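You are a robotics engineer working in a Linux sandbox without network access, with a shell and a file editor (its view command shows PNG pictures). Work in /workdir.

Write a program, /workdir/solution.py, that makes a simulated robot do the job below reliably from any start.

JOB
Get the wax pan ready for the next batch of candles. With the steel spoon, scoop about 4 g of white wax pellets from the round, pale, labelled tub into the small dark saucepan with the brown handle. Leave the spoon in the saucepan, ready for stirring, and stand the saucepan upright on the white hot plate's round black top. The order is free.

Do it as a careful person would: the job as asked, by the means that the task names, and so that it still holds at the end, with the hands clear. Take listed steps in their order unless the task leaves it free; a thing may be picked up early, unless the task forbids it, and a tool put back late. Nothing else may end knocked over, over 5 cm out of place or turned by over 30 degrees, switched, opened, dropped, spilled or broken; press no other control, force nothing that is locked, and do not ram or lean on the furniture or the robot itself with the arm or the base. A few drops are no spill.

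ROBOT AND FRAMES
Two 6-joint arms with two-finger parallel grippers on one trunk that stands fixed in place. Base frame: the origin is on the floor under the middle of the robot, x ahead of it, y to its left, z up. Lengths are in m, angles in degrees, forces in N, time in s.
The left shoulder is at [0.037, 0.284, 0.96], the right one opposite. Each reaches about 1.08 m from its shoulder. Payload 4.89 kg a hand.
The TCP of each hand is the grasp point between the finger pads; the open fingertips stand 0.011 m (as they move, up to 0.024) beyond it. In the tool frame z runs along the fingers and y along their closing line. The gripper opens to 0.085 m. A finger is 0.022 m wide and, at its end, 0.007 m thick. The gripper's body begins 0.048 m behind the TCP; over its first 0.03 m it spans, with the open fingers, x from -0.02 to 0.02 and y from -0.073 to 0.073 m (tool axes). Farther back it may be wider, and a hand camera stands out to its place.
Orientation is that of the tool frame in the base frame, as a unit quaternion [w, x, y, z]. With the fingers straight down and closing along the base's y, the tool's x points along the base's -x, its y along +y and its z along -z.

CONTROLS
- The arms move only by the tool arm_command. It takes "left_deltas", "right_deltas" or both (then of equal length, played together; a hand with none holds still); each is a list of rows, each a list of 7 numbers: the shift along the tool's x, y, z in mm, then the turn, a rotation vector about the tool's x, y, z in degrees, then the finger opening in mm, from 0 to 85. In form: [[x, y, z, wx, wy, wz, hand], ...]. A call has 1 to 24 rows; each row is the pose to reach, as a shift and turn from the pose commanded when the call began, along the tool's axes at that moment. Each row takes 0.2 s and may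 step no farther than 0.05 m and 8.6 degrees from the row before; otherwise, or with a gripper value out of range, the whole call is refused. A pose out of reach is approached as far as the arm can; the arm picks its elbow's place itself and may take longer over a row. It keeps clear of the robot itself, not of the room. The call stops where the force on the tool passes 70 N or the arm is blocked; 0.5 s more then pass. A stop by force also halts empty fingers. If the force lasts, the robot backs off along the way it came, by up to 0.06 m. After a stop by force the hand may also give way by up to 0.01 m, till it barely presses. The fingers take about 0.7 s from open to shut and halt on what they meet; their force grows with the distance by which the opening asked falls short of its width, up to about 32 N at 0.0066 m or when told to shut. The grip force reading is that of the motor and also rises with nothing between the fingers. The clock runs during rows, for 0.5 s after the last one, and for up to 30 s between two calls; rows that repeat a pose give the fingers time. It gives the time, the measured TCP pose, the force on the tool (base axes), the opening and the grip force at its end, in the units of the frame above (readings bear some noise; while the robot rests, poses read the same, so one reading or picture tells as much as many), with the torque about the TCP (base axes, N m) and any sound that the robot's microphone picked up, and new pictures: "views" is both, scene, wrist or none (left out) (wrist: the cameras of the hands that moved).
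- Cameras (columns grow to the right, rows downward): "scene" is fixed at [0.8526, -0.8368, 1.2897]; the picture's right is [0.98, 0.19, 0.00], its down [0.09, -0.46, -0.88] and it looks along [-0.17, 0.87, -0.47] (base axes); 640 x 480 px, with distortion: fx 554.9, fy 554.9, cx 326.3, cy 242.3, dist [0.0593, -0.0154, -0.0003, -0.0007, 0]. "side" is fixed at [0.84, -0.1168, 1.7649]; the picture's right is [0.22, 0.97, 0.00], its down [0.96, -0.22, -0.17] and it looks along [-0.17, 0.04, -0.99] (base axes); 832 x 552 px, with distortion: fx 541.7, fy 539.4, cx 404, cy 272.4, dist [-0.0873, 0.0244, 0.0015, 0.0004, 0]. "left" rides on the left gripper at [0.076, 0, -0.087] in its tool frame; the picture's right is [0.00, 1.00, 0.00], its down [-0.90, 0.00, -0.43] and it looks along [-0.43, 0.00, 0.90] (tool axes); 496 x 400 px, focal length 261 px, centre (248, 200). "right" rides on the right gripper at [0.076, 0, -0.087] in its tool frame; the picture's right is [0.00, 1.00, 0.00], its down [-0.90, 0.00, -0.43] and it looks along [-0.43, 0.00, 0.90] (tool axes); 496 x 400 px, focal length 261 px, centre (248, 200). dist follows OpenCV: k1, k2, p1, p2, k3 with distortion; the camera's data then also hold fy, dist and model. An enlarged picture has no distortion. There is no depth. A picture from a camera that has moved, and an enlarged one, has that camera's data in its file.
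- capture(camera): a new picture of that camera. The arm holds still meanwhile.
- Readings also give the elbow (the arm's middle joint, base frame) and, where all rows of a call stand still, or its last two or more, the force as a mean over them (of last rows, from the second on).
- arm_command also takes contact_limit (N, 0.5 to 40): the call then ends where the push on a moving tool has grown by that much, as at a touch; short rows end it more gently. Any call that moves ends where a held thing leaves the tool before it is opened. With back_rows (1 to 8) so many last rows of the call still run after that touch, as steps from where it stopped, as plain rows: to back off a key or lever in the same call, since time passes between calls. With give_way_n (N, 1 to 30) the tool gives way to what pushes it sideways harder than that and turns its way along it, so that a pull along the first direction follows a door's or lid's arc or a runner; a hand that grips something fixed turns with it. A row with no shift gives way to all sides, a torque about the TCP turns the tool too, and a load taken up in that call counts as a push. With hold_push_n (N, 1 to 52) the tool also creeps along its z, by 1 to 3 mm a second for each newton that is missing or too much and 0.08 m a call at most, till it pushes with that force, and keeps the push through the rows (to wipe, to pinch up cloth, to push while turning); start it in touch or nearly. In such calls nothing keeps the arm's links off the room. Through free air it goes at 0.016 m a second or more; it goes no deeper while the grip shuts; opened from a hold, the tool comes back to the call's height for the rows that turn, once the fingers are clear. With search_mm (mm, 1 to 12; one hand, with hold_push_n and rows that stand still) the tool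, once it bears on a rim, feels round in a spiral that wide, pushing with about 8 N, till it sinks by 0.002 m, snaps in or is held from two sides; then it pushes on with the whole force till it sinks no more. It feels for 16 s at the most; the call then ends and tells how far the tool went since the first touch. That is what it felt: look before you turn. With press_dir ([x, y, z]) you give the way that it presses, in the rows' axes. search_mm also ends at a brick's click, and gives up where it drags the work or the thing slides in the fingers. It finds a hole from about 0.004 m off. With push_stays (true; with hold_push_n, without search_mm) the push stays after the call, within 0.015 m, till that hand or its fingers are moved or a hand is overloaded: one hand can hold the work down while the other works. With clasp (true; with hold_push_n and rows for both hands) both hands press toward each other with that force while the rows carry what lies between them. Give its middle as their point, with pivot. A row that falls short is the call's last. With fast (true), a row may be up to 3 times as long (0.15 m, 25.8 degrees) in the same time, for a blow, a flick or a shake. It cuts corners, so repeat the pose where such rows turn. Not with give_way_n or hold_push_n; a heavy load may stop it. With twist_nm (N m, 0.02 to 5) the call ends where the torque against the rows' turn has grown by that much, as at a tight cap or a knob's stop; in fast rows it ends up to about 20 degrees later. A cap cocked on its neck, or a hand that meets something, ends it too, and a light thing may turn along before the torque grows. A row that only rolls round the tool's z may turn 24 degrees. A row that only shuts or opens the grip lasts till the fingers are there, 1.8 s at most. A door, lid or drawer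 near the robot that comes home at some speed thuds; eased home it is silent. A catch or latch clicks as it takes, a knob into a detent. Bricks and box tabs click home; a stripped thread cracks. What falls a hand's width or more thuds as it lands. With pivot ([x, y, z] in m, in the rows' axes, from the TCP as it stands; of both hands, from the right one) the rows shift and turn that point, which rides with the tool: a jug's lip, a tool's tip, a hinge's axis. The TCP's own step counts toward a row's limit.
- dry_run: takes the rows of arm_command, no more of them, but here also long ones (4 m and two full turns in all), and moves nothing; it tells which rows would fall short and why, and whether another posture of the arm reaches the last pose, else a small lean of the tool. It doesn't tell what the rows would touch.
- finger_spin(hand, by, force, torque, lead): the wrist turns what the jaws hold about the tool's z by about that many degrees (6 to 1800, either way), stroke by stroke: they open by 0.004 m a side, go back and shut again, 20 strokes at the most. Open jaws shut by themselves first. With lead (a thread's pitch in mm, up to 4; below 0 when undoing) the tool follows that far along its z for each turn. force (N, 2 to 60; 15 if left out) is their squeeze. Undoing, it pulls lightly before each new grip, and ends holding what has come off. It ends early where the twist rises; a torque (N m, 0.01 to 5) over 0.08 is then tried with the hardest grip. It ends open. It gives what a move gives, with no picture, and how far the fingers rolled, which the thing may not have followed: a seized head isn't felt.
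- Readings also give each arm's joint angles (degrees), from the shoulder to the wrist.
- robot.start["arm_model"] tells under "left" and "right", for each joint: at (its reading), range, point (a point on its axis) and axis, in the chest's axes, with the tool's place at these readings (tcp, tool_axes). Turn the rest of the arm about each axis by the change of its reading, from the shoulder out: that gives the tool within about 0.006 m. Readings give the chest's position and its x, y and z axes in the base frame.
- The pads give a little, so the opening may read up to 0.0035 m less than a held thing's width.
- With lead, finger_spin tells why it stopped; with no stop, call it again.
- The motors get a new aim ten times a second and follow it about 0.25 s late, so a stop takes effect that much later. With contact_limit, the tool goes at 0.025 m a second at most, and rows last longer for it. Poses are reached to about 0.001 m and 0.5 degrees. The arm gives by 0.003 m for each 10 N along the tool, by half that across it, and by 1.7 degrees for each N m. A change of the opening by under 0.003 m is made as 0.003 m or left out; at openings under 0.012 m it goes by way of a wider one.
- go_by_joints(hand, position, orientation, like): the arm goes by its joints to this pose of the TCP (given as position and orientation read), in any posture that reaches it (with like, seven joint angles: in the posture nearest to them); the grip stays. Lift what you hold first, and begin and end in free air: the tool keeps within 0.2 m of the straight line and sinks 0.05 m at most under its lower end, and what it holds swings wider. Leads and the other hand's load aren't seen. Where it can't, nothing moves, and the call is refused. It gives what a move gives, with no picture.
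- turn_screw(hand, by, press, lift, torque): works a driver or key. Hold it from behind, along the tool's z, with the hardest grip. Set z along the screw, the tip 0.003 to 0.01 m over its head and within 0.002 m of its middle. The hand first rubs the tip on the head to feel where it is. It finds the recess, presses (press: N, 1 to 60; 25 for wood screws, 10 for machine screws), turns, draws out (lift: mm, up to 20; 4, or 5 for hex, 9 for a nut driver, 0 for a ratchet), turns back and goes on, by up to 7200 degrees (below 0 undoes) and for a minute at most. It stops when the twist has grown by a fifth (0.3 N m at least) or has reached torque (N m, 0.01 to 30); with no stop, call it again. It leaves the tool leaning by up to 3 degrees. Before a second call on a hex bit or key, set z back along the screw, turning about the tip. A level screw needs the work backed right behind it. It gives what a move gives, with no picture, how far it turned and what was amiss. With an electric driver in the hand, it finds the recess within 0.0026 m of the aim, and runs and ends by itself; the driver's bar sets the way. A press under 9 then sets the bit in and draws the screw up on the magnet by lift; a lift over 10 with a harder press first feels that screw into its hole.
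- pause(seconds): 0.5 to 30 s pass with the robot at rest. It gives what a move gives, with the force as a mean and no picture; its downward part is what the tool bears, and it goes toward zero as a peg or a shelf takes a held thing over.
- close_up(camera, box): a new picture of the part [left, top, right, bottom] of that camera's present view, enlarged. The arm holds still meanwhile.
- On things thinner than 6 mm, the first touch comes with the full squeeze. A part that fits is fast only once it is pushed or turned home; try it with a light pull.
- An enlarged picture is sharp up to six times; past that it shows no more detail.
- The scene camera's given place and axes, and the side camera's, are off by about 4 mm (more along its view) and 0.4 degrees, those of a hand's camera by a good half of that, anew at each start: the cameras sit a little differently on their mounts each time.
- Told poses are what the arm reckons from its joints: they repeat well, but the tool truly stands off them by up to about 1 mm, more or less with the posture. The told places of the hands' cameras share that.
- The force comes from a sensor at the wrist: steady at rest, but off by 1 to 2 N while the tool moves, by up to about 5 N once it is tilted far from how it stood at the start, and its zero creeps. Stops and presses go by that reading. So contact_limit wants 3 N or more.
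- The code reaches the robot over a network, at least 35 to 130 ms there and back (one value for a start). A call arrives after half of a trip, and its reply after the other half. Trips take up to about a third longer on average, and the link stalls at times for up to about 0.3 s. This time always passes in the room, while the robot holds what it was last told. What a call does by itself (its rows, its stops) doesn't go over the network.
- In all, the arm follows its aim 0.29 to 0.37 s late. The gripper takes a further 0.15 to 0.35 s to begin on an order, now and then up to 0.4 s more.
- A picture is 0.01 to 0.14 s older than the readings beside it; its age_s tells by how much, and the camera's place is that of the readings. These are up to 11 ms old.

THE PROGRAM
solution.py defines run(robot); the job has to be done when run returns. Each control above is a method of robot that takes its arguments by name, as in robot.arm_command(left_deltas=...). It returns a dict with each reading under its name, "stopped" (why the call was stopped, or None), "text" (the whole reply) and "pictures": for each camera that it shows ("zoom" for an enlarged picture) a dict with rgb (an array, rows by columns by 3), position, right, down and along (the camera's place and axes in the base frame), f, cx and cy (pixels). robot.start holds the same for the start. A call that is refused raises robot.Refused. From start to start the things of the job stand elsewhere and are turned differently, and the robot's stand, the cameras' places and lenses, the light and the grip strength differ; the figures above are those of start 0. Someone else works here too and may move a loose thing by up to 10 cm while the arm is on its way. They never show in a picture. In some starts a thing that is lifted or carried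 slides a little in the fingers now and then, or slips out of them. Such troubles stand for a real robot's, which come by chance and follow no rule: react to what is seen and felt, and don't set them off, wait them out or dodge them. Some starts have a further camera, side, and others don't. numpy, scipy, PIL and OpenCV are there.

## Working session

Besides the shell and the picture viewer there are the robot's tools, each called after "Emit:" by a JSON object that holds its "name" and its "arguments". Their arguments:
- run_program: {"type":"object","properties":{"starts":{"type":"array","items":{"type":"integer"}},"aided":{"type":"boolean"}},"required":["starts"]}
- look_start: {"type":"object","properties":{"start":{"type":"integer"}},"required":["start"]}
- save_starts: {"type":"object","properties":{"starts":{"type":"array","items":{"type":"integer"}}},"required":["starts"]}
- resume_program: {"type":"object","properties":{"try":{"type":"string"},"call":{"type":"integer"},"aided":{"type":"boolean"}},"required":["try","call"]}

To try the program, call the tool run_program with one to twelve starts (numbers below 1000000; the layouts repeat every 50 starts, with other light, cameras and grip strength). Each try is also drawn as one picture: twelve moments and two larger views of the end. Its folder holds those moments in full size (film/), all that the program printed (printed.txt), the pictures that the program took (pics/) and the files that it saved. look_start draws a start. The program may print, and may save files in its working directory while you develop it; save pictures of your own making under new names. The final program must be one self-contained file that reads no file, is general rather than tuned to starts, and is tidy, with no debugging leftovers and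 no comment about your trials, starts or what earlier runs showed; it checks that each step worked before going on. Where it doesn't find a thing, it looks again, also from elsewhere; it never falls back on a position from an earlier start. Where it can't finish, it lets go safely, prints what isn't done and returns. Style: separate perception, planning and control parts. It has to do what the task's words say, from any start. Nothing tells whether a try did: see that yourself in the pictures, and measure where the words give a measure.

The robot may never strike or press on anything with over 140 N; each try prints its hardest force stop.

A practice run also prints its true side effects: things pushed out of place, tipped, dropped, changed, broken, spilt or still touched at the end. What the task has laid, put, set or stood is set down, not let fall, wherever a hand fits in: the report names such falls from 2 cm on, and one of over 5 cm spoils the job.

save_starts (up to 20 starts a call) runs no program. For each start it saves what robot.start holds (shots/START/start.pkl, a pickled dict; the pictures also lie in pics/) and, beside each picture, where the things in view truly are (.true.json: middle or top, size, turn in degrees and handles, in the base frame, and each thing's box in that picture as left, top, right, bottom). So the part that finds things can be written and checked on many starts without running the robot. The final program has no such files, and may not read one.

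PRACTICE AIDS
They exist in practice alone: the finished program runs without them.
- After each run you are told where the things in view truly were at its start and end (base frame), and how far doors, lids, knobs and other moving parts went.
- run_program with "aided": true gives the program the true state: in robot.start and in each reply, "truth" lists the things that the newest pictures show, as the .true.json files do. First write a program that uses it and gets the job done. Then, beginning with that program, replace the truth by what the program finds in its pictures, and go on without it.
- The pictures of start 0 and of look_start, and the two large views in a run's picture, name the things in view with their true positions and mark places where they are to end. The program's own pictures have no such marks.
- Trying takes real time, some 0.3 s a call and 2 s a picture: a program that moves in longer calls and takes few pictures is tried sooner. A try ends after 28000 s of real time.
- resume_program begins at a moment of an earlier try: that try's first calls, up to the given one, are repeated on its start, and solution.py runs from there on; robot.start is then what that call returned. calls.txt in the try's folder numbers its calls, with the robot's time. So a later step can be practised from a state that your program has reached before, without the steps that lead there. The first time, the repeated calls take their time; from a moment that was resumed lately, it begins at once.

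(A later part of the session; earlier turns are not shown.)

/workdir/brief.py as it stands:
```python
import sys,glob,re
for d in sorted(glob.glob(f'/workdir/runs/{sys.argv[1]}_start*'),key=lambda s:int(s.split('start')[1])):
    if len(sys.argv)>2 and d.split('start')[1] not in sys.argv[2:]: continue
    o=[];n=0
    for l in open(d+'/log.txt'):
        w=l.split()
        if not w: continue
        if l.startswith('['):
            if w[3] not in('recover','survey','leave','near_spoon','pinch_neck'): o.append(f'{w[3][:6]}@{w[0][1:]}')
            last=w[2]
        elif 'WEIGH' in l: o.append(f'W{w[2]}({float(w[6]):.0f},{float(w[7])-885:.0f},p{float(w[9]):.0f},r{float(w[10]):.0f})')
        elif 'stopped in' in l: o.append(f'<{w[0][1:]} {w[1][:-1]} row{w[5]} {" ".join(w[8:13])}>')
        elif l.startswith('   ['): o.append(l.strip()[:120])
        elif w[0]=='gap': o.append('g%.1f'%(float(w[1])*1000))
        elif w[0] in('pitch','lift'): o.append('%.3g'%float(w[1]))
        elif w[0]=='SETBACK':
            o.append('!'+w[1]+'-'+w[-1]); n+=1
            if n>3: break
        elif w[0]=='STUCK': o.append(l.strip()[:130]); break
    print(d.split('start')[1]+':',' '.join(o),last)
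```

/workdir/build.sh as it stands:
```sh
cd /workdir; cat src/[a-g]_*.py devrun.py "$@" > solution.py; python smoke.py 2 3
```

```bash
cd /workdir && cat src/a_geometry.py src/b_shapes.py src/d_reach.py src/f_control.py
```

```text
"""Scoop about 4 g of wax pellets into the saucepan, leave the spoon in it and stand it on the hot plate.

Parts: geometry, shapes, perception, planning, control and the job itself.
Poses are 4 x 4 matrices in the base frame; lengths are in metres, angles in degrees.
"""
from itertools import product

import cv2
import numpy as np
from scipy import ndimage
from scipy.spatial.transform import Rotation


# =============================================================================
# Geometry
# =============================================================================

def pose(at=(0, 0, 0), yaw=0.0, pitch=0.0, roll=0.0):
    """A frame at a place; a positive pitch points its x axis downward."""
    frame = np.eye(4)
    frame[:3, :3] = Rotation.from_euler('ZYX', [yaw, pitch, roll], degrees=True).as_matrix()
    frame[:3, 3] = at
    return frame


def place(frame):
    return frame[..., :3, 3]


def bearing(vector):
    return np.degrees(np.arctan2(vector[1], vector[0]))


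def yaw_of(frame):
    return bearing(frame[:3, 0])


def pitch_of(frame):
    return -np.degrees(np.arcsin(frame[2, 0]))


def roll_of(frame):
    return np.degrees(np.arctan2(frame[2, 1], frame[2, 2]))


def heading(yaw):
    yaw = np.radians(yaw)
    return np.stack([np.cos(yaw), np.sin(yaw), np.zeros_like(yaw)], -1)


def wrap(angle):
    return (angle + 180) % 360 - 180


def length(vector):
    return np.linalg.norm(vector, axis=-1)


def unit(vector):
    return vector / np.maximum(length(vector), 1e-12)[..., None]


def dot(a, b):
    return np.sum(a * b, -1)


def inverse(frame):
    return np.linalg.inv(frame)


def transform(frames, points):
    """Points (n, 3) given in one frame or in each of several, in the outer frame."""
    return points @ np.swapaxes(frames[..., :3, :3], -1, -2) + frames[..., None, :3, 3]


def shifted(frame, by):
    return pose(by) @ frame


def raised(frame, by):
    return shifted(frame, (0, 0, by))


def swung(frame, about, by):
    """The frame after a turn about the upright through a point."""
    return pose(about, by) @ shifted(frame, -about)


def turn_between(a, b):
    """Rotation vector (degrees) from a to b, in a's axes."""
    return Rotation.from_matrix(a[:3, :3].T @ b[:3, :3]).as_rotvec(degrees=True)


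def apart(a, b):
    return length(place(a) - place(b))


def through(frames, step=0.04, turn=8.0):
    """Evenly spaced poses along straight lines through the frames, the first included."""
    path = [frames[0][None]]
    for a, b in zip(frames, frames[1:]):
        spin = turn_between(a, b)
        count = max(1, int(np.ceil(max(apart(a, b) / step, length(spin) / turn))))
        share = np.linspace(0, 1, count + 1)[1:, None]
        leg = np.tile(np.eye(4), (count, 1, 1))
        leg[:, :3, :3] = a[:3, :3] @ Rotation.from_rotvec(share * spin, degrees=True).as_matrix()
        leg[:, :3, 3] = place(a) + share * (place(b) - place(a))
        path.append(leg)
    return np.concatenate(path)


# =============================================================================
# Shapes of the things and of the hand
# =============================================================================
# Tub, pan and hot plate have their frames at the middle of their undersides; the pan's x runs
# along its handle. The spoon's frame lies in the middle of the bowl's rim, x toward the tip.

TABLE = 0.76
UP = np.array([0.0, 0.0, 1.0])
DOWN = pose(pitch=180)

TUB_RADIUS, TUB_HEIGHT, BED_HEIGHT = 0.056, 0.075, 0.029
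PAN_RADIUS, PAN_HEIGHT, MELT_HEIGHT = 0.049, 0.055, 0.037
PLATE_RADIUS, PLATE_HEIGHT = 0.055, 0.066

BOWL_LENGTH, BOWL_WIDTH, BOWL_DEPTH = 0.051, 0.041, 0.009
SPOON_TIP = pose((BOWL_LENGTH / 2, 0, 0))
SPOON_MIDDLE = pose((-0.06, 0, 0))
SPOON_PINCH = np.array([-0.11, 0, 0])
SPOON_LIE = pose((0, 0, 0.0115))
# The spoon's edge from the handle's end to the tip: x, half width, z.
SPOON_EDGE = np.array([
    (-146, 2, -10.5), (-137, 4, -9.5), (-100, 6, -3), (-60, 7.1, 2.2), (-41, 5.4, 3.5), (-30, 6.5, 1.3),
    (-24.9, 7.9, 0), (-23, 10.6, 0), (-20.4, 13.5, 0), (-17.1, 16, 0), (-13.5, 17.9, 0), (-9.8, 19.2, 0),
    (-5.9, 20.1, 0), (0, 20.4, 0), (6, 19.7, 0), (9.9, 18.7, 0), (13.5, 17.1, 0), (17, 15, 0), (20, 12.4, 0),
    (22.4, 9.1, 0), (24.2, 5.5, 0), (25.2, 1, 0)]) / 1000
SPOON_SPINE = np.array([(x, 0, z) for x, z in (
    (-143, -10), (-128, -8), (-114, -5.5), (-100, -3), (-80, -0.5), (-60, 2.2), (-41, 3.5), (-20, -3.5),
    (0, -9), (23, -1))]) / 1000

CAMERA = pose((0.076, 0, -0.087))
CAMERA_AXES = np.array([[0, 1, 0], [-0.9026, 0, -0.4305], [-0.4305, 0, 0.9026]])
FINGER_LINE = 0.07  # below this slope a hand camera sees its own fingers


def handle_point(radius):
    """The middle of the pan's handle at this distance from the pan's axis."""
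    return np.array([radius, 0, 0.0455 + 0.11 * (radius - 0.068)])


def circle(radius, height, count=90):
    return radius * heading(np.linspace(0, 360, count, endpoint=False)) + height * UP


def face_down(spoon):
    return spoon[2, 2] < 0


def spoon_outline(start=-0.144):
    """Closed outline of the spoon from this x on, counter-clockwise seen from above."""
    run = np.r_[0, np.cumsum(length(np.diff(SPOON_EDGE, axis=0)))]
    steps = np.arange(0, run[-1], 0.002)
    side = np.stack([np.interp(steps, run, column) for column in SPOON_EDGE.T], -1)
    side = side[side[:, 0] >= start]
    return np.concatenate([side * (1, -1, 1), side[::-1]])


OUTLINES = {
    'tub': circle(TUB_RADIUS, TUB_HEIGHT),
    'pan': circle(PAN_RADIUS, PAN_HEIGHT),
    'plate': circle(PLATE_RADIUS, PLATE_HEIGHT - 0.002),
    'spoon': spoon_outline(),
}


def hand_balls(opening):
    """Balls (x, y, z, radius) that cover the hand and its camera, in the tool frame."""
    half = opening / 2
    side = [(0, half + 0.003, 0.008, 0.011), (0, half + 0.006, -0.012, 0.013), (0, half + 0.016, -0.03, 0.016),
            (0, 0.038 + half / 2, -0.048, 0.015), (0, 0.053 + half / 8, -0.07, 0.017), (0, 0.036, -0.088, 0.02),
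            (-0.053, 0.013, -0.097, 0.024)]
    middle = [(0, 0, -0.075, 0.03), (0, 0, -0.11, 0.04), (0, 0, -0.15, 0.042), (0, 0, -0.195, 0.045),
              (0.082, 0, -0.1, 0.03), (0.055, 0, -0.125, 0.018)]
    return np.concatenate([side, np.multiply(side, (1, -1, 1, 1)), middle])


# =============================================================================
# Planning
# =============================================================================

class Reach:
    """Closed-form inverse kinematics of one arm, in the elbow-up posture it starts in."""

    def __init__(self, start, side):
        model = start['arm_model'][side]
        live = [i for i, axis in enumerate(model['axis']) if length(axis) > 0.5]
        point, axis = np.array(model['point'])[live], unit(np.array(model['axis'])[live])
        self.limits = np.array(model['range'])[live]
        self.limits[4, 0] = 10
        self.base = point[0] + start['chest position']
        self.mirror = np.sign(axis[0, 2])
        self.upper, self.fore, self.wrist = (
            length(np.cross(point[i + 1] - point[i], axis[j])) for i, j in ((1, 1), (2, 1), (4, 5)))
        self.offset = abs(dot(point[4] - point[0], axis[1]))
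        self.hand = dot(model['tcp'] - point[4], np.array(model['tool_axes'][2]))

    def wrist_axes(self, path):
        """The wrist's centre, the arm plane's outward and sideways directions, and the wrist link's."""
        along = path[:, :3, 2]
        centre = place(path) - self.hand * along
        span = centre - self.base
        swing = np.degrees(np.arcsin(np.clip(self.offset / length(span[:, :2]), 0, 1)))
        plane = bearing(span.T) - self.mirror * swing
        side = heading(plane + 90)
        return centre, heading(plane), side, unit(np.cross(along, side))

    def solve(self, path):
        """Joint angles for each tool pose, and balls (x, y, z, radius) that cover forearm and wrist."""
        centre, out, side, link = self.wrist_axes(path)
        along, across = path[:, :3, 2], path[:, :3, 0]
        knuckle = centre - self.wrist * link
        ahead, up = dot(knuckle - self.base, out), knuckle[:, 2] - self.base[2]
        bend = np.arccos(np.clip(
            (ahead ** 2 + up ** 2 - self.upper ** 2 - self.fore ** 2) / (2 * self.upper * self.fore), -1, 1))
        lift = np.arctan2(ahead, up) - np.arctan2(self.fore * np.sin(bend), self.upper + self.fore * np.cos(bend))
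        angles = np.degrees(np.stack([
            self.mirror * np.arctan2(out[:, 1], out[:, 0]), lift, bend,
            lift + bend + np.arctan2(link[:, 2], dot(link, out)),
            np.arccos(np.clip(dot(along, side), -1, 1)),
            np.unwrap(np.arctan2(dot(np.cross(across, link), along), -dot(link, across)))], -1))
        elbow = self.base + self.upper * (np.sin(lift)[:, None] * out + np.cos(lift)[:, None] * UP)
        end = knuckle - self.mirror * self.offset * side
        centres = np.stack([centre, knuckle, end, 0.75 * end + 0.25 * elbow, (end + elbow) / 2], 1)
        radii = np.broadcast_to([[0.06], [0.06], [0.06], [0.045], [0.045]], (len(path), 5, 1))
        return angles, np.concatenate([centres, radii], -1)

    def slack(self, angles):
        """Degrees left to the nearest joint limit; a nearly straight elbow counts as one."""
        low = self.limits[:, 0] + [0, 0, 14, 0, 0, 0]
        return min((angles - low).min(), (self.limits[:, 1] - angles).min())

    def swing(self, a, b):
        """A straight path from a to b on which the wrist rolls within its range."""
        rolls = [self.solve(end[None])[0][0, 5] for end in (a, b)]
        lean = np.degrees(np.arccos(np.clip(a[:3, 2] @ b[:3, 2], -1, 1)))
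        count = int(max(apart(a, b) / 0.045, np.hypot(lean, rolls[1] - rolls[0]) / 7)) + 1
        share = np.linspace(0, 1, count + 1)[:, None]
        path = np.tile(np.eye(4), (count + 1, 1, 1))
        path[:, :3, 2] = along = unit(a[:3, 2] + share * (b[:3, 2] - a[:3, 2]))
        path[:, :3, 3] = place(a) + share * (place(b) - place(a))
        roll = Rotation.from_rotvec(along * (rolls[0] + share * (rolls[1] - rolls[0])), degrees=True)
        path[:, :3, 0] = roll.apply(-self.wrist_axes(path)[3])
        path[:, :3, 1] = np.cross(along, path[:, :3, 0])
        return through(path, 0.048, 8.4)


# =============================================================================
# Control
# =============================================================================

class Stuck(Exception):
    """The job can't go on."""


class Setback(Exception):
    """A thing isn't where it was thought to be: moved, missed or dropped, maybe near a known spot."""

    def __init__(self, name, what, near=None):
        super().__init__(f'The {name} {what}')
        self.name, self.near = name, near


class Arm:
    """One arm: follows paths of tool poses and takes pictures with its camera."""

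    def __init__(self, robot, side, arms):
        self.robot, self.side, self.arms = robot, side, arms
        self.picture = robot.start['pictures'][side]
        self.holding = None
        self.read(robot.start)
        self.opening = min(self.gap, WIDE_OPEN)

    @property
    def other(self):
        return self.arms[OTHER[self.side]]

    def read(self, reply):
        self.pose = pose(reply[self.side + '_position'])
        self.pose[:3, :3] = Rotation.from_quat(np.roll(reply[self.side + '_orientation'], -1)).as_matrix()
        self.gap = reply[self.side + '_opening']

    def send(self, frames, **options):
        """One call that takes the tool through the frames. Returns why it was stopped, if it was."""
        rows = [np.r_[1000 * place(inverse(self.pose) @ frame), turn_between(self.pose, frame),
                      1000 * self.opening].tolist() for frame in frames]
        reply = self.robot.arm_command(**{self.side + '_deltas': rows}, **options)
        for arm in (self, self.other):
            arm.read(reply)
            if arm.holding and (arm.gap < 0.0002 or f'{arm.side} hand): the held thing left' in str(reply['stopped'])):
                lost, arm.holding = arm.holding, None
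                raise Setback(lost, 'slipped out of the fingers', place(arm.pose @ pose((0, 0, 0.06))))
        return reply['stopped']

    def follow(self, path, **options):
        """Run a path. Returns False if a touch ended it, which contact_limit has to allow."""
        path = list(path)
        if len(path) > 1 and self.is_at(path[0]):
            path.pop(0)
        while path:
            path = list(through([self.pose] + path, 0.049, 8.5)[1:])
            frames, path = path[:24], path[24:]
            stopped = self.send(frames, **options)
            if stopped and 'contact_limit' in options:
                return False
            if stopped or not self.is_at(frames[-1], 0.012, 4):
                raise Stuck(f'the {self.side} arm was held up ({stopped or "it fell short"})')
        return True

    def is_at(self, frame, distance=0.002, angle=1.0):
        return apart(self.pose, frame) < distance and length(turn_between(self.pose, frame)) < angle

    def straight(self, goal, step=0.03, turn=8.0, **options):
        return self.follow(through([self.pose, goal], step, turn), **options)

    def feel(self, goal, force=4.0):
        """Go slowly toward the goal. Returns whether a touch ended the move."""
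        return not self.straight(goal, 0.003, contact_limit=force)

    def grip(self, opening):
        self.opening, self.holding = opening, None
        self.send([self.pose] * 2)

    def look(self):
        return View(self.robot.capture(camera=self.side)['pictures'][self.side])

    def close_up(self, point, width):
        """An enlarged picture that is this wide at the point."""
        x, y, depth = CAMERA_AXES @ transform(inverse(self.pose @ CAMERA), point[None])[0]
        size = np.array(self.picture['rgb'].shape[1::-1])
        half = size / size[0] * min(self.picture['f'] * width / depth, size[0]) / 2
        middle = np.array([x, y]) * self.picture['f'] / depth + (self.picture['cx'], self.picture['cy'])
        middle = np.clip(middle, half, size - half)
        box = np.r_[middle - half, middle + half].astype(int).tolist()
        return View(self.robot.close_up(camera=self.side, box=box)['pictures']['zoom'])
```

```bash
cd /workdir && cat src/c_perception.py
```

```text
# =============================================================================
# Perception
# =============================================================================

MAP_STEP = 0.002
MAP = np.stack(np.meshgrid(np.arange(0.42, 1.16, MAP_STEP), np.arange(-0.6, 0.66, MAP_STEP), TABLE,
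                           indexing='ij'), -1)[:, :, 0]


def ramp(value, zero, one):
    return np.clip((value - zero) / (one - zero), 0, 1)


def blur(image, sigma):
    return cv2.GaussianBlur(image, (0, 0), sigma)


class View:
    """A picture with its camera, and the colour cues that tell the things from the wooden top."""

    def __init__(self, picture, on_hand=True):
        self.eye = np.array(picture['position'], float)
        self.axes = np.array([picture['right'], picture['down'], picture['along']], float)
        self.focal = np.array([picture['f'], picture.get('fy', picture['f'])])
        self.centre = np.array([picture['cx'], picture['cy']]) - 0.5
        self.lens = picture.get('dist')
        self.on_hand = on_hand
        rgb = np.float32(picture['rgb']) + 8
        red, green, blue = np.moveaxis(np.log(blur(rgb, 0.7)), -1, 0)
        self.warmth = red - blue
        self.grey = ramp(self.warmth, 0.34, 0.12)
        self.brown = ramp(red - green - 0.6 * (green - blue), 0.08, 0.22)
        self.wood = (1 - self.grey) * (1 - self.brown)
        brightness = rgb.mean(-1)
        on_wood = brightness[self.wood > 0.8]
        self.light = brightness / np.float32(np.median(on_wood) if on_wood.size > 5000 else 160)

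    def project(self, points):
        """Pixels of points in the base frame, and whether the picture shows them."""
        x, y, depth = np.moveaxis((points - self.eye) @ self.axes.T, -1, 0)
        x, y = x / np.maximum(depth, 0.01), y / np.maximum(depth, 0.01)
        square = x * x + y * y
        shown = (depth > 0.01) & (square < 2) & ((y < FINGER_LINE) | (not self.on_hand))
        if self.lens is not None:
            k1, k2, p1, p2, k3 = self.lens
            gain = 1 + square * (k1 + square * (k2 + square * k3))
            x, y = (x * gain + 2 * p1 * x * y + p2 * (square + 2 * x * x),
                    y * gain + p1 * (square + 2 * y * y) + 2 * p2 * x * y)
        pixels = self.centre + self.focal * np.stack([x, y], -1)
        inside = (pixels > 1) & (pixels < np.array(self.light.shape[::-1]) - 2)
        return pixels, shown & inside.all(-1)

    def pixel_size(self, point):
        return abs((point - self.eye) @ self.axes[2]) / self.focal[0]

    def sample(self, image, points, hidden=0.0):
        """An image's values at a 2-d array of points."""
        pixels, shown = self.project(points)
        values = read_pixels(image, pixels)
        values[~shown] = hidden
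        return values


def read_pixels(image, pixels):
    return cv2.remap(image, np.float32(pixels), None, cv2.INTER_LINEAR, borderMode=cv2.BORDER_REPLICATE)


# ---- Rough search over the whole table -------------------------------------

def ring_mean(view, image, height, inner, outer, hidden=0.0):
    """For each place of the map, an image's mean over a ring around it at this height."""
    span = np.arange(-round(outer / MAP_STEP), round(outer / MAP_STEP) + 1) * MAP_STEP
    radius = np.hypot(span[:, None], span)
    ring = np.float32((radius >= inner) & (radius <= outer))
    return cv2.filter2D(view.sample(image, MAP + height * UP, hidden), -1, ring / ring.sum())


def roughness(view):
    shade = np.log(view.light)
    scale = max(1.0, 0.003 / view.pixel_size(view.eye + view.axes[2] * (view.eye[2] - TABLE)))
    return blur(np.abs(blur(shade, 0.4 * scale) - blur(shade, 1.5 * scale)), scale)


def stands_free(view):
    return ramp(ring_mean(view, view.wood, MELT_HEIGHT, 0.072, 0.082, hidden=0.5), 0, 0.5)


def plate_likeness(view):
    black = ring_mean(view, view.grey * ramp(view.light, 0.65, 0.45), PLATE_HEIGHT, 0, 0.05)
    white = ring_mean(view, view.grey * ramp(view.light, 0.7, 1.0), PLATE_HEIGHT - 0.006, 0.06, 0.066)
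    return black * white, None


def tub_likeness(view):
    grains = view.grey * ramp(roughness(view), 0.015, 0.04) * ramp(blur(view.light, 2), 0.45, 0.65)
    bed = ring_mean(view, grains, BED_HEIGHT, 0, 0.036)
    mouth = ring_mean(view, view.grey * ramp(view.light, 0.35, 0.55), TUB_HEIGHT, 0, 0.052)
    return bed * ramp(mouth, 0.7, 1) * stands_free(view), None


def turned_means(cues, patches, step):
    """Best product, over all yaws, of each cue's mean on its patch (a polygon), and that yaw."""
    best, best_yaw = np.zeros(MAP.shape[:2]), np.zeros(MAP.shape[:2])
    for yaw in range(0, 360, step):
        score = 1.0
        for cue, patch in zip(cues, patches):
            kernel = np.zeros((161, 161), np.float32)
            corners = transform(pose(yaw=yaw), patch)[:, 1::-1] / MAP_STEP + 80
            cv2.fillPoly(kernel, [np.int32(np.round(corners))], 1)
            score = score * cv2.filter2D(cue, -1, kernel / kernel.sum())
        best_yaw[score > best] = yaw
        best = np.maximum(best, score)
    return best, best_yaw


def strip(x0, x1, y0, y1):
    return np.array([(x0, y0, 0), (x1, y0, 0), (x1, y1, 0), (x0, y1, 0)])


def pan_likeness(view):
    melt = ring_mean(view, view.grey * ramp(view.light, 0.7, 1.0), MELT_HEIGHT, 0, 0.03)
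    wall = ring_mean(view, ramp(view.light, 0.85, 0.6), MELT_HEIGHT, 0.042, 0.056)
    level = MAP + handle_point(0.11)[2] * UP
    brown, other = view.sample(view.brown, level, 0.5), 1 - view.sample(view.brown, level)
    patches = [strip(0.075, 0.145, *across) for across in ((-0.005, 0.005), (0.016, 0.024), (-0.024, -0.016))]
    handle, yaws = turned_means([brown, other, other], patches, 6)
    return ramp(melt, 0.3, 0.8) * ramp(wall, 0, 0.2) * ramp(handle, 0.15, 0.65) * stands_free(view), yaws


def spoon_likeness(view):
    level = MAP + place(SPOON_LIE)
    steel, wood = view.sample(view.grey, level), view.sample(view.wood, level, hidden=0.5)
    patches = [spoon_outline(-0.025) * 0.9, strip(-0.125, -0.025, -0.003, 0.003),
               strip(-0.12, -0.03, 0.012, 0.018), strip(-0.12, -0.03, -0.018, -0.012)]
    return turned_means([steel, steel, wood, wood], patches, 3)


LIKENESS = {'tub': tub_likeness, 'pan': pan_likeness, 'plate': plate_likeness, 'spoon': spoon_likeness}


def candidates(name, view):
    """The few likeliest poses of a thing in a view, best first."""
    score, yaws = LIKENESS[name](view)
    score = blur(score, 1)
    for _ in range(3):
        peak = np.unravel_index(score.argmax(), score.shape)
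        if score[peak] < 0.4:
            return
        spot = pose(MAP[peak], 0 if yaws is None else yaws[peak])
        yield score[peak], spot @ SPOON_LIE if name == 'spoon' else spot
        score[length(MAP - MAP[peak]) < 0.02] = 0


def table_outline(views):
    """A convex outline of the part of the table top that the views show."""
    wood = np.max([view.sample(view.wood, MAP) for view in views], 0) > 0.7
    patches, _ = ndimage.label(ndimage.binary_opening(wood, iterations=3))
    largest = np.bincount(patches[patches > 0], minlength=1).argmax()
    return cv2.convexHull(np.float32(MAP[patches == largest][:, :2]))


# ---- Exact fit of an outline to the edges in pictures ----------------------

FREEDOM = dict.fromkeys(OUTLINES, (18, 18, 5, 0, 0, 0)) | {'spoon': (12, 12, 4, 4, 0, 15)}
LEAST_AGREEMENT = {'tub': 0.3, 'pan': 0.45, 'plate': 0.45, 'spoon': 0.45}


def nudged(frame, change):
    """The frame after a small shift (mm) and yaw, pitch and roll about its own place."""
    level = pose(place(frame), yaw_of(frame))
    return level @ pose(change[:3] / 1000, *change[3:]) @ inverse(level) @ frame


def edge_profiles(view, image, points, reach):
    """Edge strength across an outline at each of its points, out to reach (pixels) either way."""
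    pixels, shown = view.project(points)
    along = unit(np.roll(pixels, -1, 0) - np.roll(pixels, 1, 0))
    across = along[:, ::-1] * (-1, 1)
    offsets = np.arange(-np.ceil(reach), np.ceil(reach) + 0.1, 0.5)
    lines = pixels[:, None] + offsets[:, None] * across[:, None]
    profile = np.mean([read_pixels(image, lines + k * along[:, None]) for k in (-1.5, 0, 1.5)], 0)
    return across, offsets, 2 * length(np.gradient(profile, axis=1)) * shown[:, None]


def edge_image(view):
    return blur(np.dstack([np.log(view.light), 1.5 * view.warmth]), 0.7)


def edge_agreement(view, outlines, softness=0.0007):
    """How well each outline lies on edges of its own direction: 0 by chance, 1 at best."""
    sigma = max(0.6, softness / view.pixel_size(outlines[:, 0].mean(0)))
    dy, dx = np.gradient(blur(edge_image(view), sigma) * np.float32(sigma), axis=(0, 1))
    flow = np.dstack([dot(dx, dx) - dot(dy, dy), 2 * dot(dx, dy)])
    flow /= (dot(dx, dx) + dot(dy, dy) + 0.04 ** 2)[..., None]
    pixels, shown = view.project(outlines)
    tx, ty = np.moveaxis(np.roll(pixels, -1, 1) - np.roll(pixels, 1, 1), -1, 0)
    straight, slanted = np.moveaxis(read_pixels(flow, pixels), -1, 0)
    match = shown * (straight * (ty * ty - tx * tx) - slanted * 2 * tx * ty) / (tx * tx + ty * ty + 1e-9)
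    return match.sum(1) / np.maximum(shown.sum(1), 0.55 * shown.shape[1])


def best_shift(views, points, reach):
    """The shift, up to reach (mm, per axis), with which an outline agrees best with the views."""
    shifts = np.array(list(product(*[np.linspace(-r, r, 2 * int(r / 1.5) + 1) / 1000 for r in reach])))
    return shifts[sum(edge_agreement(view, points + shifts[:, None]) for view in views).argmax()]


def nearest_edges(view, image, points, tolerance):
    """For each outline point: the way across it, how far the nearest clear edge is, and if there is one."""
    across, offsets, strength = edge_profiles(view, image, points, 2.5 * tolerance)
    before, here, after = strength[:, :-2], strength[:, 1:-1], strength[:, 2:]
    peaks = (here >= before) & (here > after) & (here > 0.03)
    merit = peaks * np.sqrt(here) * np.exp(-0.5 * (offsets[1:-1] / (1.5 * tolerance)) ** 2)
    pick = np.arange(len(points)), merit.argmax(1)
    curve = np.minimum(before[pick] - 2 * here[pick] + after[pick], -1e-6)
    between = np.clip(0.25 * (before[pick] - after[pick]) / curve, -0.25, 0.25)
    return across, offsets[1:-1][pick[1]] + between, merit[pick] > 0


def fit_outline(views, outline, guess, freedom):
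    """Fit a pose to the views' edges. Returns it and how well its outline agrees with them.

    freedom tells how far the guess may be off: x, y, z (mm), yaw, pitch, roll.
    """
    freedom = np.array(freedom, float)
    frame = shifted(guess, best_shift(views, transform(guess, outline), freedom[:3]))
    images = [edge_image(view) for view in views]
    total = np.zeros(6)
    for tolerance_mm in (2.5, 2, 1.5, 1.2, 1, 0.7, 0.5, 0.4, 0.4):
        points = transform(frame, outline)
        moved = [transform(nudged(frame, 0.01 * step), outline) for step in np.diag(freedom)]
        normal, pull = np.eye(6), -total
        for view, image in zip(views, images):
            tolerance = max(1.2, tolerance_mm / 1000 / view.pixel_size(points.mean(0)))
            across, miss, found = nearest_edges(view, image, points, tolerance)
            pixels = view.project(points)[0]
            slope = np.stack([dot(view.project(m)[0] - pixels, across) for m in moved], -1) / 0.01 / tolerance
            weight = found / (1 + (miss / tolerance) ** 2) ** 2
            normal = normal + slope.T @ (slope * weight[:, None])
            pull = pull + slope.T @ (weight * miss / tolerance)
        step = np.linalg.solve(normal, pull)
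        frame, total = nudged(frame, step * freedom), total + step
    return frame, np.mean([edge_agreement(view, transform(frame[None], outline)) for view in views])


def turned_to_handle(view, pan):
    """The pan's pose with x along its brown handle, or None where that doesn't show."""
    yaws = np.arange(0, 360.0)
    spokes = np.array([handle_point(radius) for radius in np.linspace(0.075, 0.145, 15)])
    points = place(pan) + heading(yaws)[:, None] * spokes[:, :1] + spokes[:, 2:] * UP
    brown = ndimage.uniform_filter1d(view.sample(view.brown, points).mean(1), 7, mode='wrap')
    if brown.max() < 0.2:
        return None
    near = (np.abs(wrap(yaws - brown.argmax())) < 12) * np.maximum(brown - brown.max() / 3, 0)
    return pose(place(pan), bearing(near @ heading(yaws)))


def fit_standing(name, view, guess):
    """The exact pose of a thing that stands about at the guess, and its agreement; (None, 0) if it doesn't."""
    frame, agreement = fit_outline([view], OUTLINES[name], guess, FREEDOM[name])
    if agreement < LEAST_AGREEMENT[name]:
        return None, 0.0
    return pose((*frame[:2, 3], guess[2, 3]), yaw_of(frame), pitch_of(guess), roll_of(guess)), agreement


def track(name, view, guess):
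    return fit_standing(name, view, guess)[0]


def find(name, views):
    """The pose of a thing that stands on the table, from the view that shows it best; else None."""
    best, best_merit = None, 0.0
    for view in views:
        for likeness, guess in candidates(name, view):
            frame, agreement = fit_standing(name, view, guess)
            if name == 'pan' and frame is not None:
                frame = turned_to_handle(view, frame)
            if frame is not None and likeness * agreement > best_merit:
                best, best_merit = frame, likeness * agreement
    return best


# ---- The spoon in any attitude ---------------------------------------------
# A state is a row of six: the place of the spoon's middle, yaw, pitch and roll.

def spoon_frames(states):
    frames = np.tile(np.eye(4), (len(states), 1, 1))
    frames[:, :3, :3] = Rotation.from_euler('ZYX', states[:, 3:], degrees=True).as_matrix()
    frames[:, :3, 3] = states[:, :3]
    return frames @ inverse(SPOON_MIDDLE)


def fallen_states(spot, dice, count=150000):
    """Random states near a spot: lying on the table, leaning on something or lying across it."""
    pitch = dice.uniform(-30, 50, count) * (dice.random(count) < 0.85)
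    lift = dice.uniform(0, 0.07, count) * dice.random(count) ** 2
    height = TABLE + 0.008 + 0.085 * np.abs(np.sin(np.radians(pitch))) + lift
    return np.c_[spot[:2] + dice.uniform(-0.11, 0.11, (count, 2)), height, dice.uniform(0, 360, count), pitch, 0 * lift]


def best_states(views, states, softness, count):
    """The states in which the spoon's outline lies best on edges and its spine on steel grey."""
    scores = []
    for batch in np.array_split(states, 1 + len(states) // 10000):
        frames = spoon_frames(batch)
        outlines, spines = transform(frames, OUTLINES['spoon'][::4]), transform(frames, SPOON_SPINE)
        scores.append(sum(edge_agreement(view, outlines, softness) * view.sample(view.grey, spines).mean(1)
                          for view in views))
    return states[np.argsort(-np.concatenate(scores))[:count]]


def fit_spoon(views, guess, anywhere=False):
    """The spoon's full pose, on either face, and its agreement: near the guess, or anywhere around it."""
    dice, middle, fits = np.random.default_rng(0), place(guess @ SPOON_MIDDLE), []
    seeds = np.array([[*middle, yaw_of(guess), pitch_of(guess), 0]])
    if anywhere:
        seeds = best_states(views, fallen_states(middle, dice), 0.003, 600)
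    for face in (0, 180):
        states = seeds + (0, 0, 0, 0, 0, face)
        for softness in (0.003, 0.003, 0.002, 0.0014, 0.001, 0.0007):
            brood = dice.choice(states, 2000 + 10 * len(seeds))
            brood += softness * dice.normal(size=brood.shape) * (1.7, 1.7, 3, 1200, 2000, 4000)
            brood[:, 5] = np.clip(brood[:, 5], face - 35, face + 35)
            states = best_states(views, np.concatenate([states, brood]), softness, len(brood) // 40)
        fits.append(fit_outline(views, OUTLINES['spoon'], spoon_frames(states)[0], (3, 3, 6, 2, 4, 10)))
    spoon, agreement = max(fits, key=lambda fit: fit[1])
    hover = transform(spoon, SPOON_SPINE)[:, 2].min() - TABLE - 0.0015
    return raised(spoon, -hover * (hover < 0.008)), agreement


# ---- The load on the spoon -------------------------------------------------

HEAP_STEP = 0.0004
HEAP = np.stack(np.meshgrid(np.arange(-0.027, 0.032, HEAP_STEP), np.arange(-0.026, 0.026, HEAP_STEP), 0,
                            indexing='ij'), -1)[:, :, 0]
OUTWARD = length(HEAP[..., :2] / (BOWL_LENGTH / 2, BOWL_WIDTH / 2))  # 1 on the bowl's rim
HEAP[..., 2] = -BOWL_DEPTH * np.maximum(1 - OUTWARD ** 2, 0)
GRAMS_PER_ML = 0.59


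class Bowl:
    """The held spoon's bowl, seen closely from several sides."""

    def __init__(self, views, guess):
        self.views = views
        guesses = [guess @ swung(np.eye(4), SPOON_PINCH, yaw) for yaw in (0, -9, 9)]
        fits = [fit_outline(views, spoon_outline(-0.07), frame, (8, 18, 12, 5, 5, 5)) for frame in guesses]
        self.frame, self.agreement = max(fits, key=lambda fit: fit[1])
        self.frames = [fit_outline([view], spoon_outline(-0.04), self.frame, (1.5, 1.5, 0, 0, 0, 0))[0]
                       for view in views]
        self.shades = [blur(np.log(view.light), 0.8) for view in views]

    def sample(self, images, depth):
        """Each view's image on the surface that lies this high above the bowl."""
        surface = HEAP + np.multiply.outer(depth, UP)
        return np.array([view.sample(image, transform(frame, surface))
                         for view, frame, image in zip(self.views, self.frames, images)])

    def depth_map(self):
        """For each place of the bowl, the height above it at which the views match best."""
        depths = np.arange(0, 0.024, 0.0005)
        details = [shade - blur(shade, 5) for shade in self.shades]
        layers = [self.sample(details, depth) for depth in depths]
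        costs = [blur(layer.var(0), 3) / (blur(np.mean(layer ** 2, 0), 3) + 1e-5) for layer in layers]
        return ndimage.median_filter(depths[np.argmin(costs, 0)], 7)

    def pellets(self, empty, depth):
        """Where the bowl looks white and unlike the empty one."""
        now, before = self.sample(self.shades, depth), empty.sample(empty.shades, depth)
        change = np.maximum(now - ndimage.maximum_filter(before, (1, 5, 5)),
                            ndimage.minimum_filter(before, (1, 5, 5)) - now)
        white = self.sample([view.grey for view in self.views], depth)
        return blur(np.mean(white * ramp(change, 0.05, 0.2), 0), 3) > 0.4

    def grams(self, empty):
        depth = self.depth_map()
        solid = self.pellets(empty, depth) * ramp(OUTWARD, 1.25, 1)
        return GRAMS_PER_ML * 1e6 * HEAP_STEP ** 2 * np.sum(depth * solid)
```

```bash
cd /workdir && sh build.sh
```

```text
2 Done, with about 4.4 g of pellets.
     210 97 sc sh sh se
```

Emit:
{"name": "run_program", "arguments": {"starts": [0,1,2,5], "aided": true}}

```text
start 0: the program ran to its end; ended at 218 s after 113 calls; force stops 0; side effects: none; picture: runs/029_start0/film.png
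truly, at the start (base frame, m): steel spoon middle [0.9, -0.194, 0.769], turned -91.0 degrees; wax pellet tub middle [0.752, -0.339, 0.798], turned -12.0 degrees; wax pan middle [0.714, -0.006, 0.793], turned 83.0 degrees; hot plate ring top [0.973, -0.039, 0.826], turned -91.0 degrees
truly, at the end (base frame, m): steel spoon middle [0.963, -0.086, 0.87], turned -92.0 degrees; wax pellet tub middle [0.749, -0.327, 0.798], turned -12.0 degrees; wax pan middle [0.961, 0.006, 0.859], turned 96.0 degrees; hot plate ring top [0.973, -0.04, 0.826], turned -91.0 degrees; hot plate middle [0.968, -0.038, 0.794], turned -89.0 degrees; hot plate knob middle [0.885, -0.066, 0.792], turned to 0.0 degrees (shut 0.0, open 240.0); square felt mat middle [0.977, -0.037, 0.761], its own corners [[0.886, 0.059, 0.761], [0.884, -0.128, 0.761], [1.066, -0.131, 0.761], [1.069, 0.056, 0.761]], 100% lying open; lilac paint jar lid middle [1.145, 0.178, 0.817], turned -77.0 degrees; hot plate cord middle [1.055, 0.243, 0.797]; orange pen middle [1.212, 0.047, 0.835], turned -162.0 degrees; yellow pen middle [1.214, 0.06, 0.834], turned -81.0 degrees; pink marker middle [1.218, 0.042, 0.837], turned 64.0 degrees; stencil brush middle [1.223, 0.065, 0.863], turned 159.0 degrees; lilac paint jar middle [1.145, 0.178, 0.79], turned -77.0 degrees; screwdriver middle [1.228, 0.051, 0.839], turned 154.0 degrees; foil mould middle [1.036, -0.177, 0.767], turned 144.0 degrees
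truly, parts that move: hot plate knob turns from 0 (shut) to 240 (open) degrees: 0 at the start, 0 to 0 on the way, 0 at the end
Done, with about 4.2 g of pellets.

start 1: the program ran to its end; ended at 217 s after 112 calls; force stops 0; side effects: none; picture: runs/029_start1/film.png
truly, at the start (base frame, m): steel spoon middle [0.835, -0.109, 0.769], turned -89.0 degrees; wax pellet tub middle [0.767, -0.27, 0.798], turned -172.0 degrees; wax pan middle [0.635, 0.223, 0.793], turned 3.0 degrees; hot plate ring top [0.905, 0.047, 0.826], turned -90.0 degrees
truly, at the end (base frame, m): steel spoon middle [0.937, 0.036, 0.871], turned 2.0 degrees; wax pellet tub middle [0.764, -0.262, 0.798], turned -172.0 degrees; wax pan middle [0.886, 0.097, 0.858], turned 105.0 degrees; hot plate ring top [0.905, 0.046, 0.827], turned -89.0 degrees; hot plate middle [0.9, 0.047, 0.794], turned -87.0 degrees; hot plate knob middle [0.818, 0.016, 0.792], turned to 0.0 degrees (shut 0.0, open 240.0); square felt mat middle [0.908, 0.05, 0.761], its own corners [[0.815, 0.142, 0.761], [0.818, -0.045, 0.761], [1.0, -0.042, 0.761], [0.997, 0.145, 0.761]], 100% lying open; lilac paint jar lid middle [1.071, 0.269, 0.817], turned -76.0 degrees; hot plate cord middle [0.979, 0.331, 0.797]; orange pen middle [1.141, 0.139, 0.835], turned -160.0 degrees; yellow pen middle [1.143, 0.153, 0.834], turned -80.0 degrees; pink marker middle [1.148, 0.135, 0.837], turned 65.0 degrees; pencil middle [1.144, 0.162, 0.838], turned -132.0 degrees; lilac paint jar middle [1.071, 0.269, 0.79], turned -76.0 degrees; stencil brush middle [1.152, 0.158, 0.863], turned 160.0 degrees; wax-filled foil mould middle [0.919, -0.154, 0.767], turned 93.0 degrees
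truly, parts that move: hot plate knob turns from 0 (shut) to 240 (open) degrees: 0 at the start, 0 to 0 on the way, 0 at the end
Done, with about 3.7 g of pellets.

start 2: the program ran to its end; ended at 189 s after 92 calls; force stops 0; side effects: none; picture: runs/029_start2/film.png
truly, at the start (base frame, m): steel spoon middle [0.829, -0.201, 0.769], turned -96.0 degrees; wax pellet tub middle [0.702, -0.305, 0.798], turned -147.0 degrees; wax pan middle [0.64, -0.029, 0.793], turned -140.0 degrees; hot plate ring top [0.916, -0.054, 0.826], turned -97.0 degrees
truly, at the end (base frame, m): steel spoon middle [0.697, -0.026, 0.805], turned -61.0 degrees; wax pellet tub middle [0.699, -0.296, 0.798], turned -148.0 degrees; wax pan middle [0.64, -0.029, 0.793], turned -140.0 degrees; hot plate ring top [0.916, -0.054, 0.826], turned -97.0 degrees; hot plate knob middle [0.826, -0.072, 0.792], turned to -0.0 degrees (shut 0.0, open 240.0); hot plate middle [0.912, -0.052, 0.794], turned -94.0 degrees; square felt mat middle [0.921, -0.051, 0.761], its own corners [[0.839, 0.052, 0.761], [0.819, -0.134, 0.761], [1.0, -0.154, 0.761], [1.02, 0.032, 0.761]], 100% lying open; foil mould middle [0.966, -0.197, 0.767], turned 138.0 degrees; wax-filled foil mould middle [0.906, -0.255, 0.767], turned 86.0 degrees; foil mould middle [0.946, -0.242, 0.767], turned 122.0 degrees; foil mould middle [0.995, -0.227, 0.767], turned -142.0 degrees; foil mould middle [0.962, -0.29, 0.767], turned -76.0 degrees; foil mould middle [0.998, -0.268, 0.767], turned -94.0 degrees; wax granule bag middle [1.134, -0.121, 0.805]; orange pen middle [1.162, 0.009, 0.835], turned -167.0 degrees; pink marker middle [1.168, 0.004, 0.837], turned 58.0 degrees
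truly, parts that move: hot plate knob turns from 0 (shut) to 240 (open) degrees: 0 at the start, 0 to 0 on the way, -0 at the end
Stopping: found no way to move the left arm.
Not done: the pan on the hot plate.

start 5: the program ran to its end; ended at 226 s after 113 calls; force stops 0; side effects: none; picture: runs/029_start5/film.png
truly, at the start (base frame, m): steel spoon middle [0.899, -0.067, 0.769], turned -84.0 degrees; wax pellet tub middle [0.682, -0.035, 0.798], turned 173.0 degrees; wax pan middle [0.743, 0.155, 0.793], turned -177.0 degrees; hot plate ring top [0.955, 0.095, 0.826], turned -85.0 degrees; hot plate knob middle [0.87, 0.059, 0.792], turned to 0.0 degrees (shut 0.0, open 240.0); phone charger middle [0.832, 0.553, 0.771], turned -87.0 degrees; hot plate cord middle [1.004, 0.385, 0.798]
truly, at the end (base frame, m): steel spoon middle [0.957, 0.058, 0.87], turned -87.0 degrees; wax pellet tub middle [0.68, -0.028, 0.798], turned 174.0 degrees; wax pan middle [0.897, 0.087, 0.858], turned -175.0 degrees; hot plate ring top [0.955, 0.095, 0.826], turned -85.0 degrees; hot plate knob middle [0.87, 0.059, 0.792], turned to -0.0 degrees (shut 0.0, open 240.0); hot plate middle [0.95, 0.097, 0.794], turned -82.0 degrees; square felt mat middle [0.958, 0.099, 0.761], its own corners [[0.857, 0.183, 0.761], [0.876, -0.003, 0.761], [1.058, 0.015, 0.761], [1.038, 0.201, 0.761]], 100% lying open; foil mould middle [1.032, -0.035, 0.767], turned 150.0 degrees; wax-filled foil mould middle [0.986, -0.104, 0.767], turned 98.0 degrees; foil mould middle [1.022, -0.082, 0.767], turned 134.0 degrees; foil mould middle [1.067, -0.058, 0.767], turned -130.0 degrees; foil mould middle [1.048, -0.126, 0.767], turned -64.0 degrees; foil mould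 middle [1.078, -0.098, 0.767], turned -82.0 degrees; wax granule bag middle [1.181, 0.075, 0.805]; orange pen middle [1.182, 0.208, 0.835], turned -155.0 degrees; pink marker middle [1.189, 0.204, 0.837], turned 70.0 degrees
truly, parts that move: hot plate knob turns from 0 (shut) to 240 (open) degrees: 0 at the start, 0 to 0 on the way, -0 at the end; blue socket switch turns from -13 (shut) to 13 (open) degrees: 13 at the start, 13 to 13 on the way, 13 at the end
Done, with about 3.7 g of pellets.
```

```bash
cd /workdir && python brief.py 029 && cat runs/029_start2/log.txt | tail -42 | cut -c1-220; grep -h "SPOON\|inhand" runs/029_start[015]/log.txt
```

```text
0: locate@10 park_s@16 pinch_@16 g12.7 locate@26 hand_o@32 pinch_@32 g13.7 g2.4 W0.00(-155,-5,p26,r0) scoop@55 W4.60(-156,-7,p27,r-2) 43.6 shed@70 W4.20(-155,-5,p27,r-1) serve@82 carry_@90 take_h@93 g17.3 check_@104 check_@111 let_go@113 r=1548]
1: locate@10 park_s@16 pinch_@16 g12.7 locate@26 hand_o@32 pinch_@32 g12.7 g2.5 W0.00(-180,-5,p26,r-1) scoop@54 W4.61(-180,-6,p27,r-0) 43.6 shed@69 W3.70(-180,-8,p27,r0) serve@81 carry_@89 take_h@92 g16.8 check_@103 check_@110 let_go@112 r=1499]
2: locate@10 park_s@16 pinch_@16 g12.7 locate@26 hand_o@32 pinch_@32 g13.3 g2.3 W0.00(-279,-10,p27,r-0) scoop@56 W4.68(-279,-10,p27,r-0) 43.9 shed@71 W3.84(-278,-10,p27,r0) serve@83 carry_@91 STUCK found no way to move the left arm [('work', 1189), ('carry_pan', 1468), ('go', 1201), ('needed', 1158)] r=726]
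5: locate@10 park_s@16 pinch_@16 g13.2 locate@26 hand_o@32 pinch_@32 g12.8 g2.4 W0.00(-102,-2,p26,r-0) scoop@54 W5.05(-100,-2,p27,r-1) 45.1 shed@69 W3.73(-103,-4,p27,r2) serve@81 carry_@89 take_h@93 g16.8 check_@104 check_@111 let_go@113 r=1509]
[0 t=0 r=0] survey
  find tub 699.0 -304.8 760.0 0.0 0.0 0.0 best agree 0.86 true 702.0 -305.0 760.0 0.0 0.0 0.0
  find pan 685.2 7.8 760.0 -140.2 0.0 0.0 best agree 0.94 true 684.0 8.0 760.0 -140.0 0.0 0.0
  find plate 906.1 -58.8 760.0 0.0 0.0 0.0 best agree 0.97 true 916.0 -54.0 760.0 0.0 0.0 0.0
  find spoon 835.1 -136.9 771.5 83.8 0.0 0.0 best agree 0.77 true 835.3 -141.3 771.5 84.0 0.0 0.0
[10 t=12 r=59] locate_spoon
  SPOON 831.7 -140.0 772.6 83.7 -0.6 -14.0 agree 0.78 (False,) ([-3.0, 1.0, 0.0], 14)
[16 t=38 r=109] park_spoon
[16 t=38 r=110] pinch_edges
  track spoon agree 0.80 [1.4, 3.3, 0.0] true [-2.2, 4.6, 1.1]
  feel True [0.1, -0.1, 5.8]
  gap 0.0127
  feel False [0.6, -0.1, 0.2]
[26 t=55 r=139] locate_spoon
  SPOON 762.2 -89.7 771.0 89.6 0.1 -10.5 agree 0.86 (False,) ([0.0, 5.0, 0.0], 11)
[32 t=60 r=149] hand_over
[32 t=60 r=149] pinch_edges
  track spoon agree 0.87 [-1.0, -4.6, 0.0] true [-0.9, 0.6, -0.5]
  feel True [-0.9, -0.6, 5.1]
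  gap 0.0133
  gap 0.0023
  [56] WEIGH 0.00 agree 0.94 822.8 -278.6 875.5 90.2 26.9 -0.4
[56 t=109 r=244] scoop
  yaw 105 drift [0.0, 0.0, 0.0]
  track tub agree 0.89 [1.1, -5.1, 0.0] true [-1.8, -4.8, 0.0]
  track tub agree 0.86 [-2.6, 9.0, 0.0] true [-1.5, -4.9, 0.0]
  [71] WEIGH 4.68 agree 0.65 822.8 -278.8 875.5 90.5 26.7 -0.4
  pitch 43.9023
[71 t=137 r=325] shed 43.9023
  track tub agree 0.89 [-1.4, 0.7, 0.0] true [-2.9, -4.1, 0.0]
  [83] WEIGH 3.84 agree 0.70 823.1 -278.3 875.3 90.0 26.8 0.5
[83 t=160 r=374] serve
  track pan agree 0.94 [-1.0, -10.3, 0.0] true [0.1, -10.4, 0.0]
[91 t=184 r=726] carry_pan
STUCK found no way to move the left arm [('work', 1189), ('carry_pan', 1468), ('go', 1201), ('needed', 1158)]
[92 t=188 r=881] let_go
  SPOON 899.3 -131.9 770.2 88.9 0.5 -13.6 agree 0.81 (False,) ([-1.0, 2.0, -1.0], 14)
  SPOON 800.9 -91.0 770.3 89.7 0.6 -11.6 agree 0.89 (False,) ([0.0, 1.0, -0.0], 11)
  inhand 1.4 0.7 0.9 -0.0 -0.8 0.6 0.91
  inhand 3.8 0.2 -3.1 0.0 -3.3 0.5 0.91
  inhand 1.9 -1.2 -4.9 0.0 -2.8 -0.3 0.84
  inhand 4.6 -0.8 -3.1 0.0 -3.9 -0.5 0.89
  inhand 4.3 -0.7 -3.6 0.0 -4.0 -0.4 0.87
  SPOON 965.4 -29.1 842.9 87.7 27.2 -3.0 agree 0.58 () ([0.0, 2.0, -2.0], 27)
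  SPOON 834.3 -47.3 770.9 90.3 0.1 -15.1 agree 0.77 (False,) ([0.0, 2.0, -1.0], 14)
  SPOON 761.5 -31.2 770.3 88.5 0.6 -11.8 agree 0.86 (False,) ([3.0, -0.0, -0.0], 11)
  inhand 1.5 -0.1 0.8 -0.0 -1.0 -0.1 0.83
  inhand -2.2 0.3 -1.6 0.0 0.5 -0.0 0.86
  inhand -3.4 0.1 -1.8 0.0 0.7 0.1 0.81
  inhand 2.0 0.9 2.0 -0.0 -1.2 0.5 0.88
  inhand 1.7 0.9 1.5 -0.0 -1.3 0.7 0.89
  SPOON 883.3 35.0 848.9 -178.2 27.0 3.8 agree 0.52 () ([1.0, 1.0, 2.0], 27)
  SPOON 893.2 -6.8 770.2 95.4 0.6 -14.2 agree 0.79 (False,) ([1.0, 1.0, -1.0], 14)
  SPOON 820.4 -60.2 770.3 89.4 0.8 -12.0 agree 0.87 (False,) ([-1.0, -0.0, 0.0], 11)
  inhand 1.9 -2.3 1.4 0.0 -1.1 -0.6 0.89
  inhand 2.7 -3.2 -1.4 0.0 -2.3 -1.1 0.90
  inhand 1.2 -2.0 0.1 -0.0 -1.1 0.1 0.85
  inhand 3.5 -1.6 -0.5 -0.0 -2.6 0.4 0.84
  inhand 3.6 -1.8 -0.7 -0.0 -2.7 0.4 0.89
  SPOON 942.5 114.6 877.4 102.4 2.1 172.2 agree 0.46 () ([-2.0, -2.0, 13.0], 27)
```

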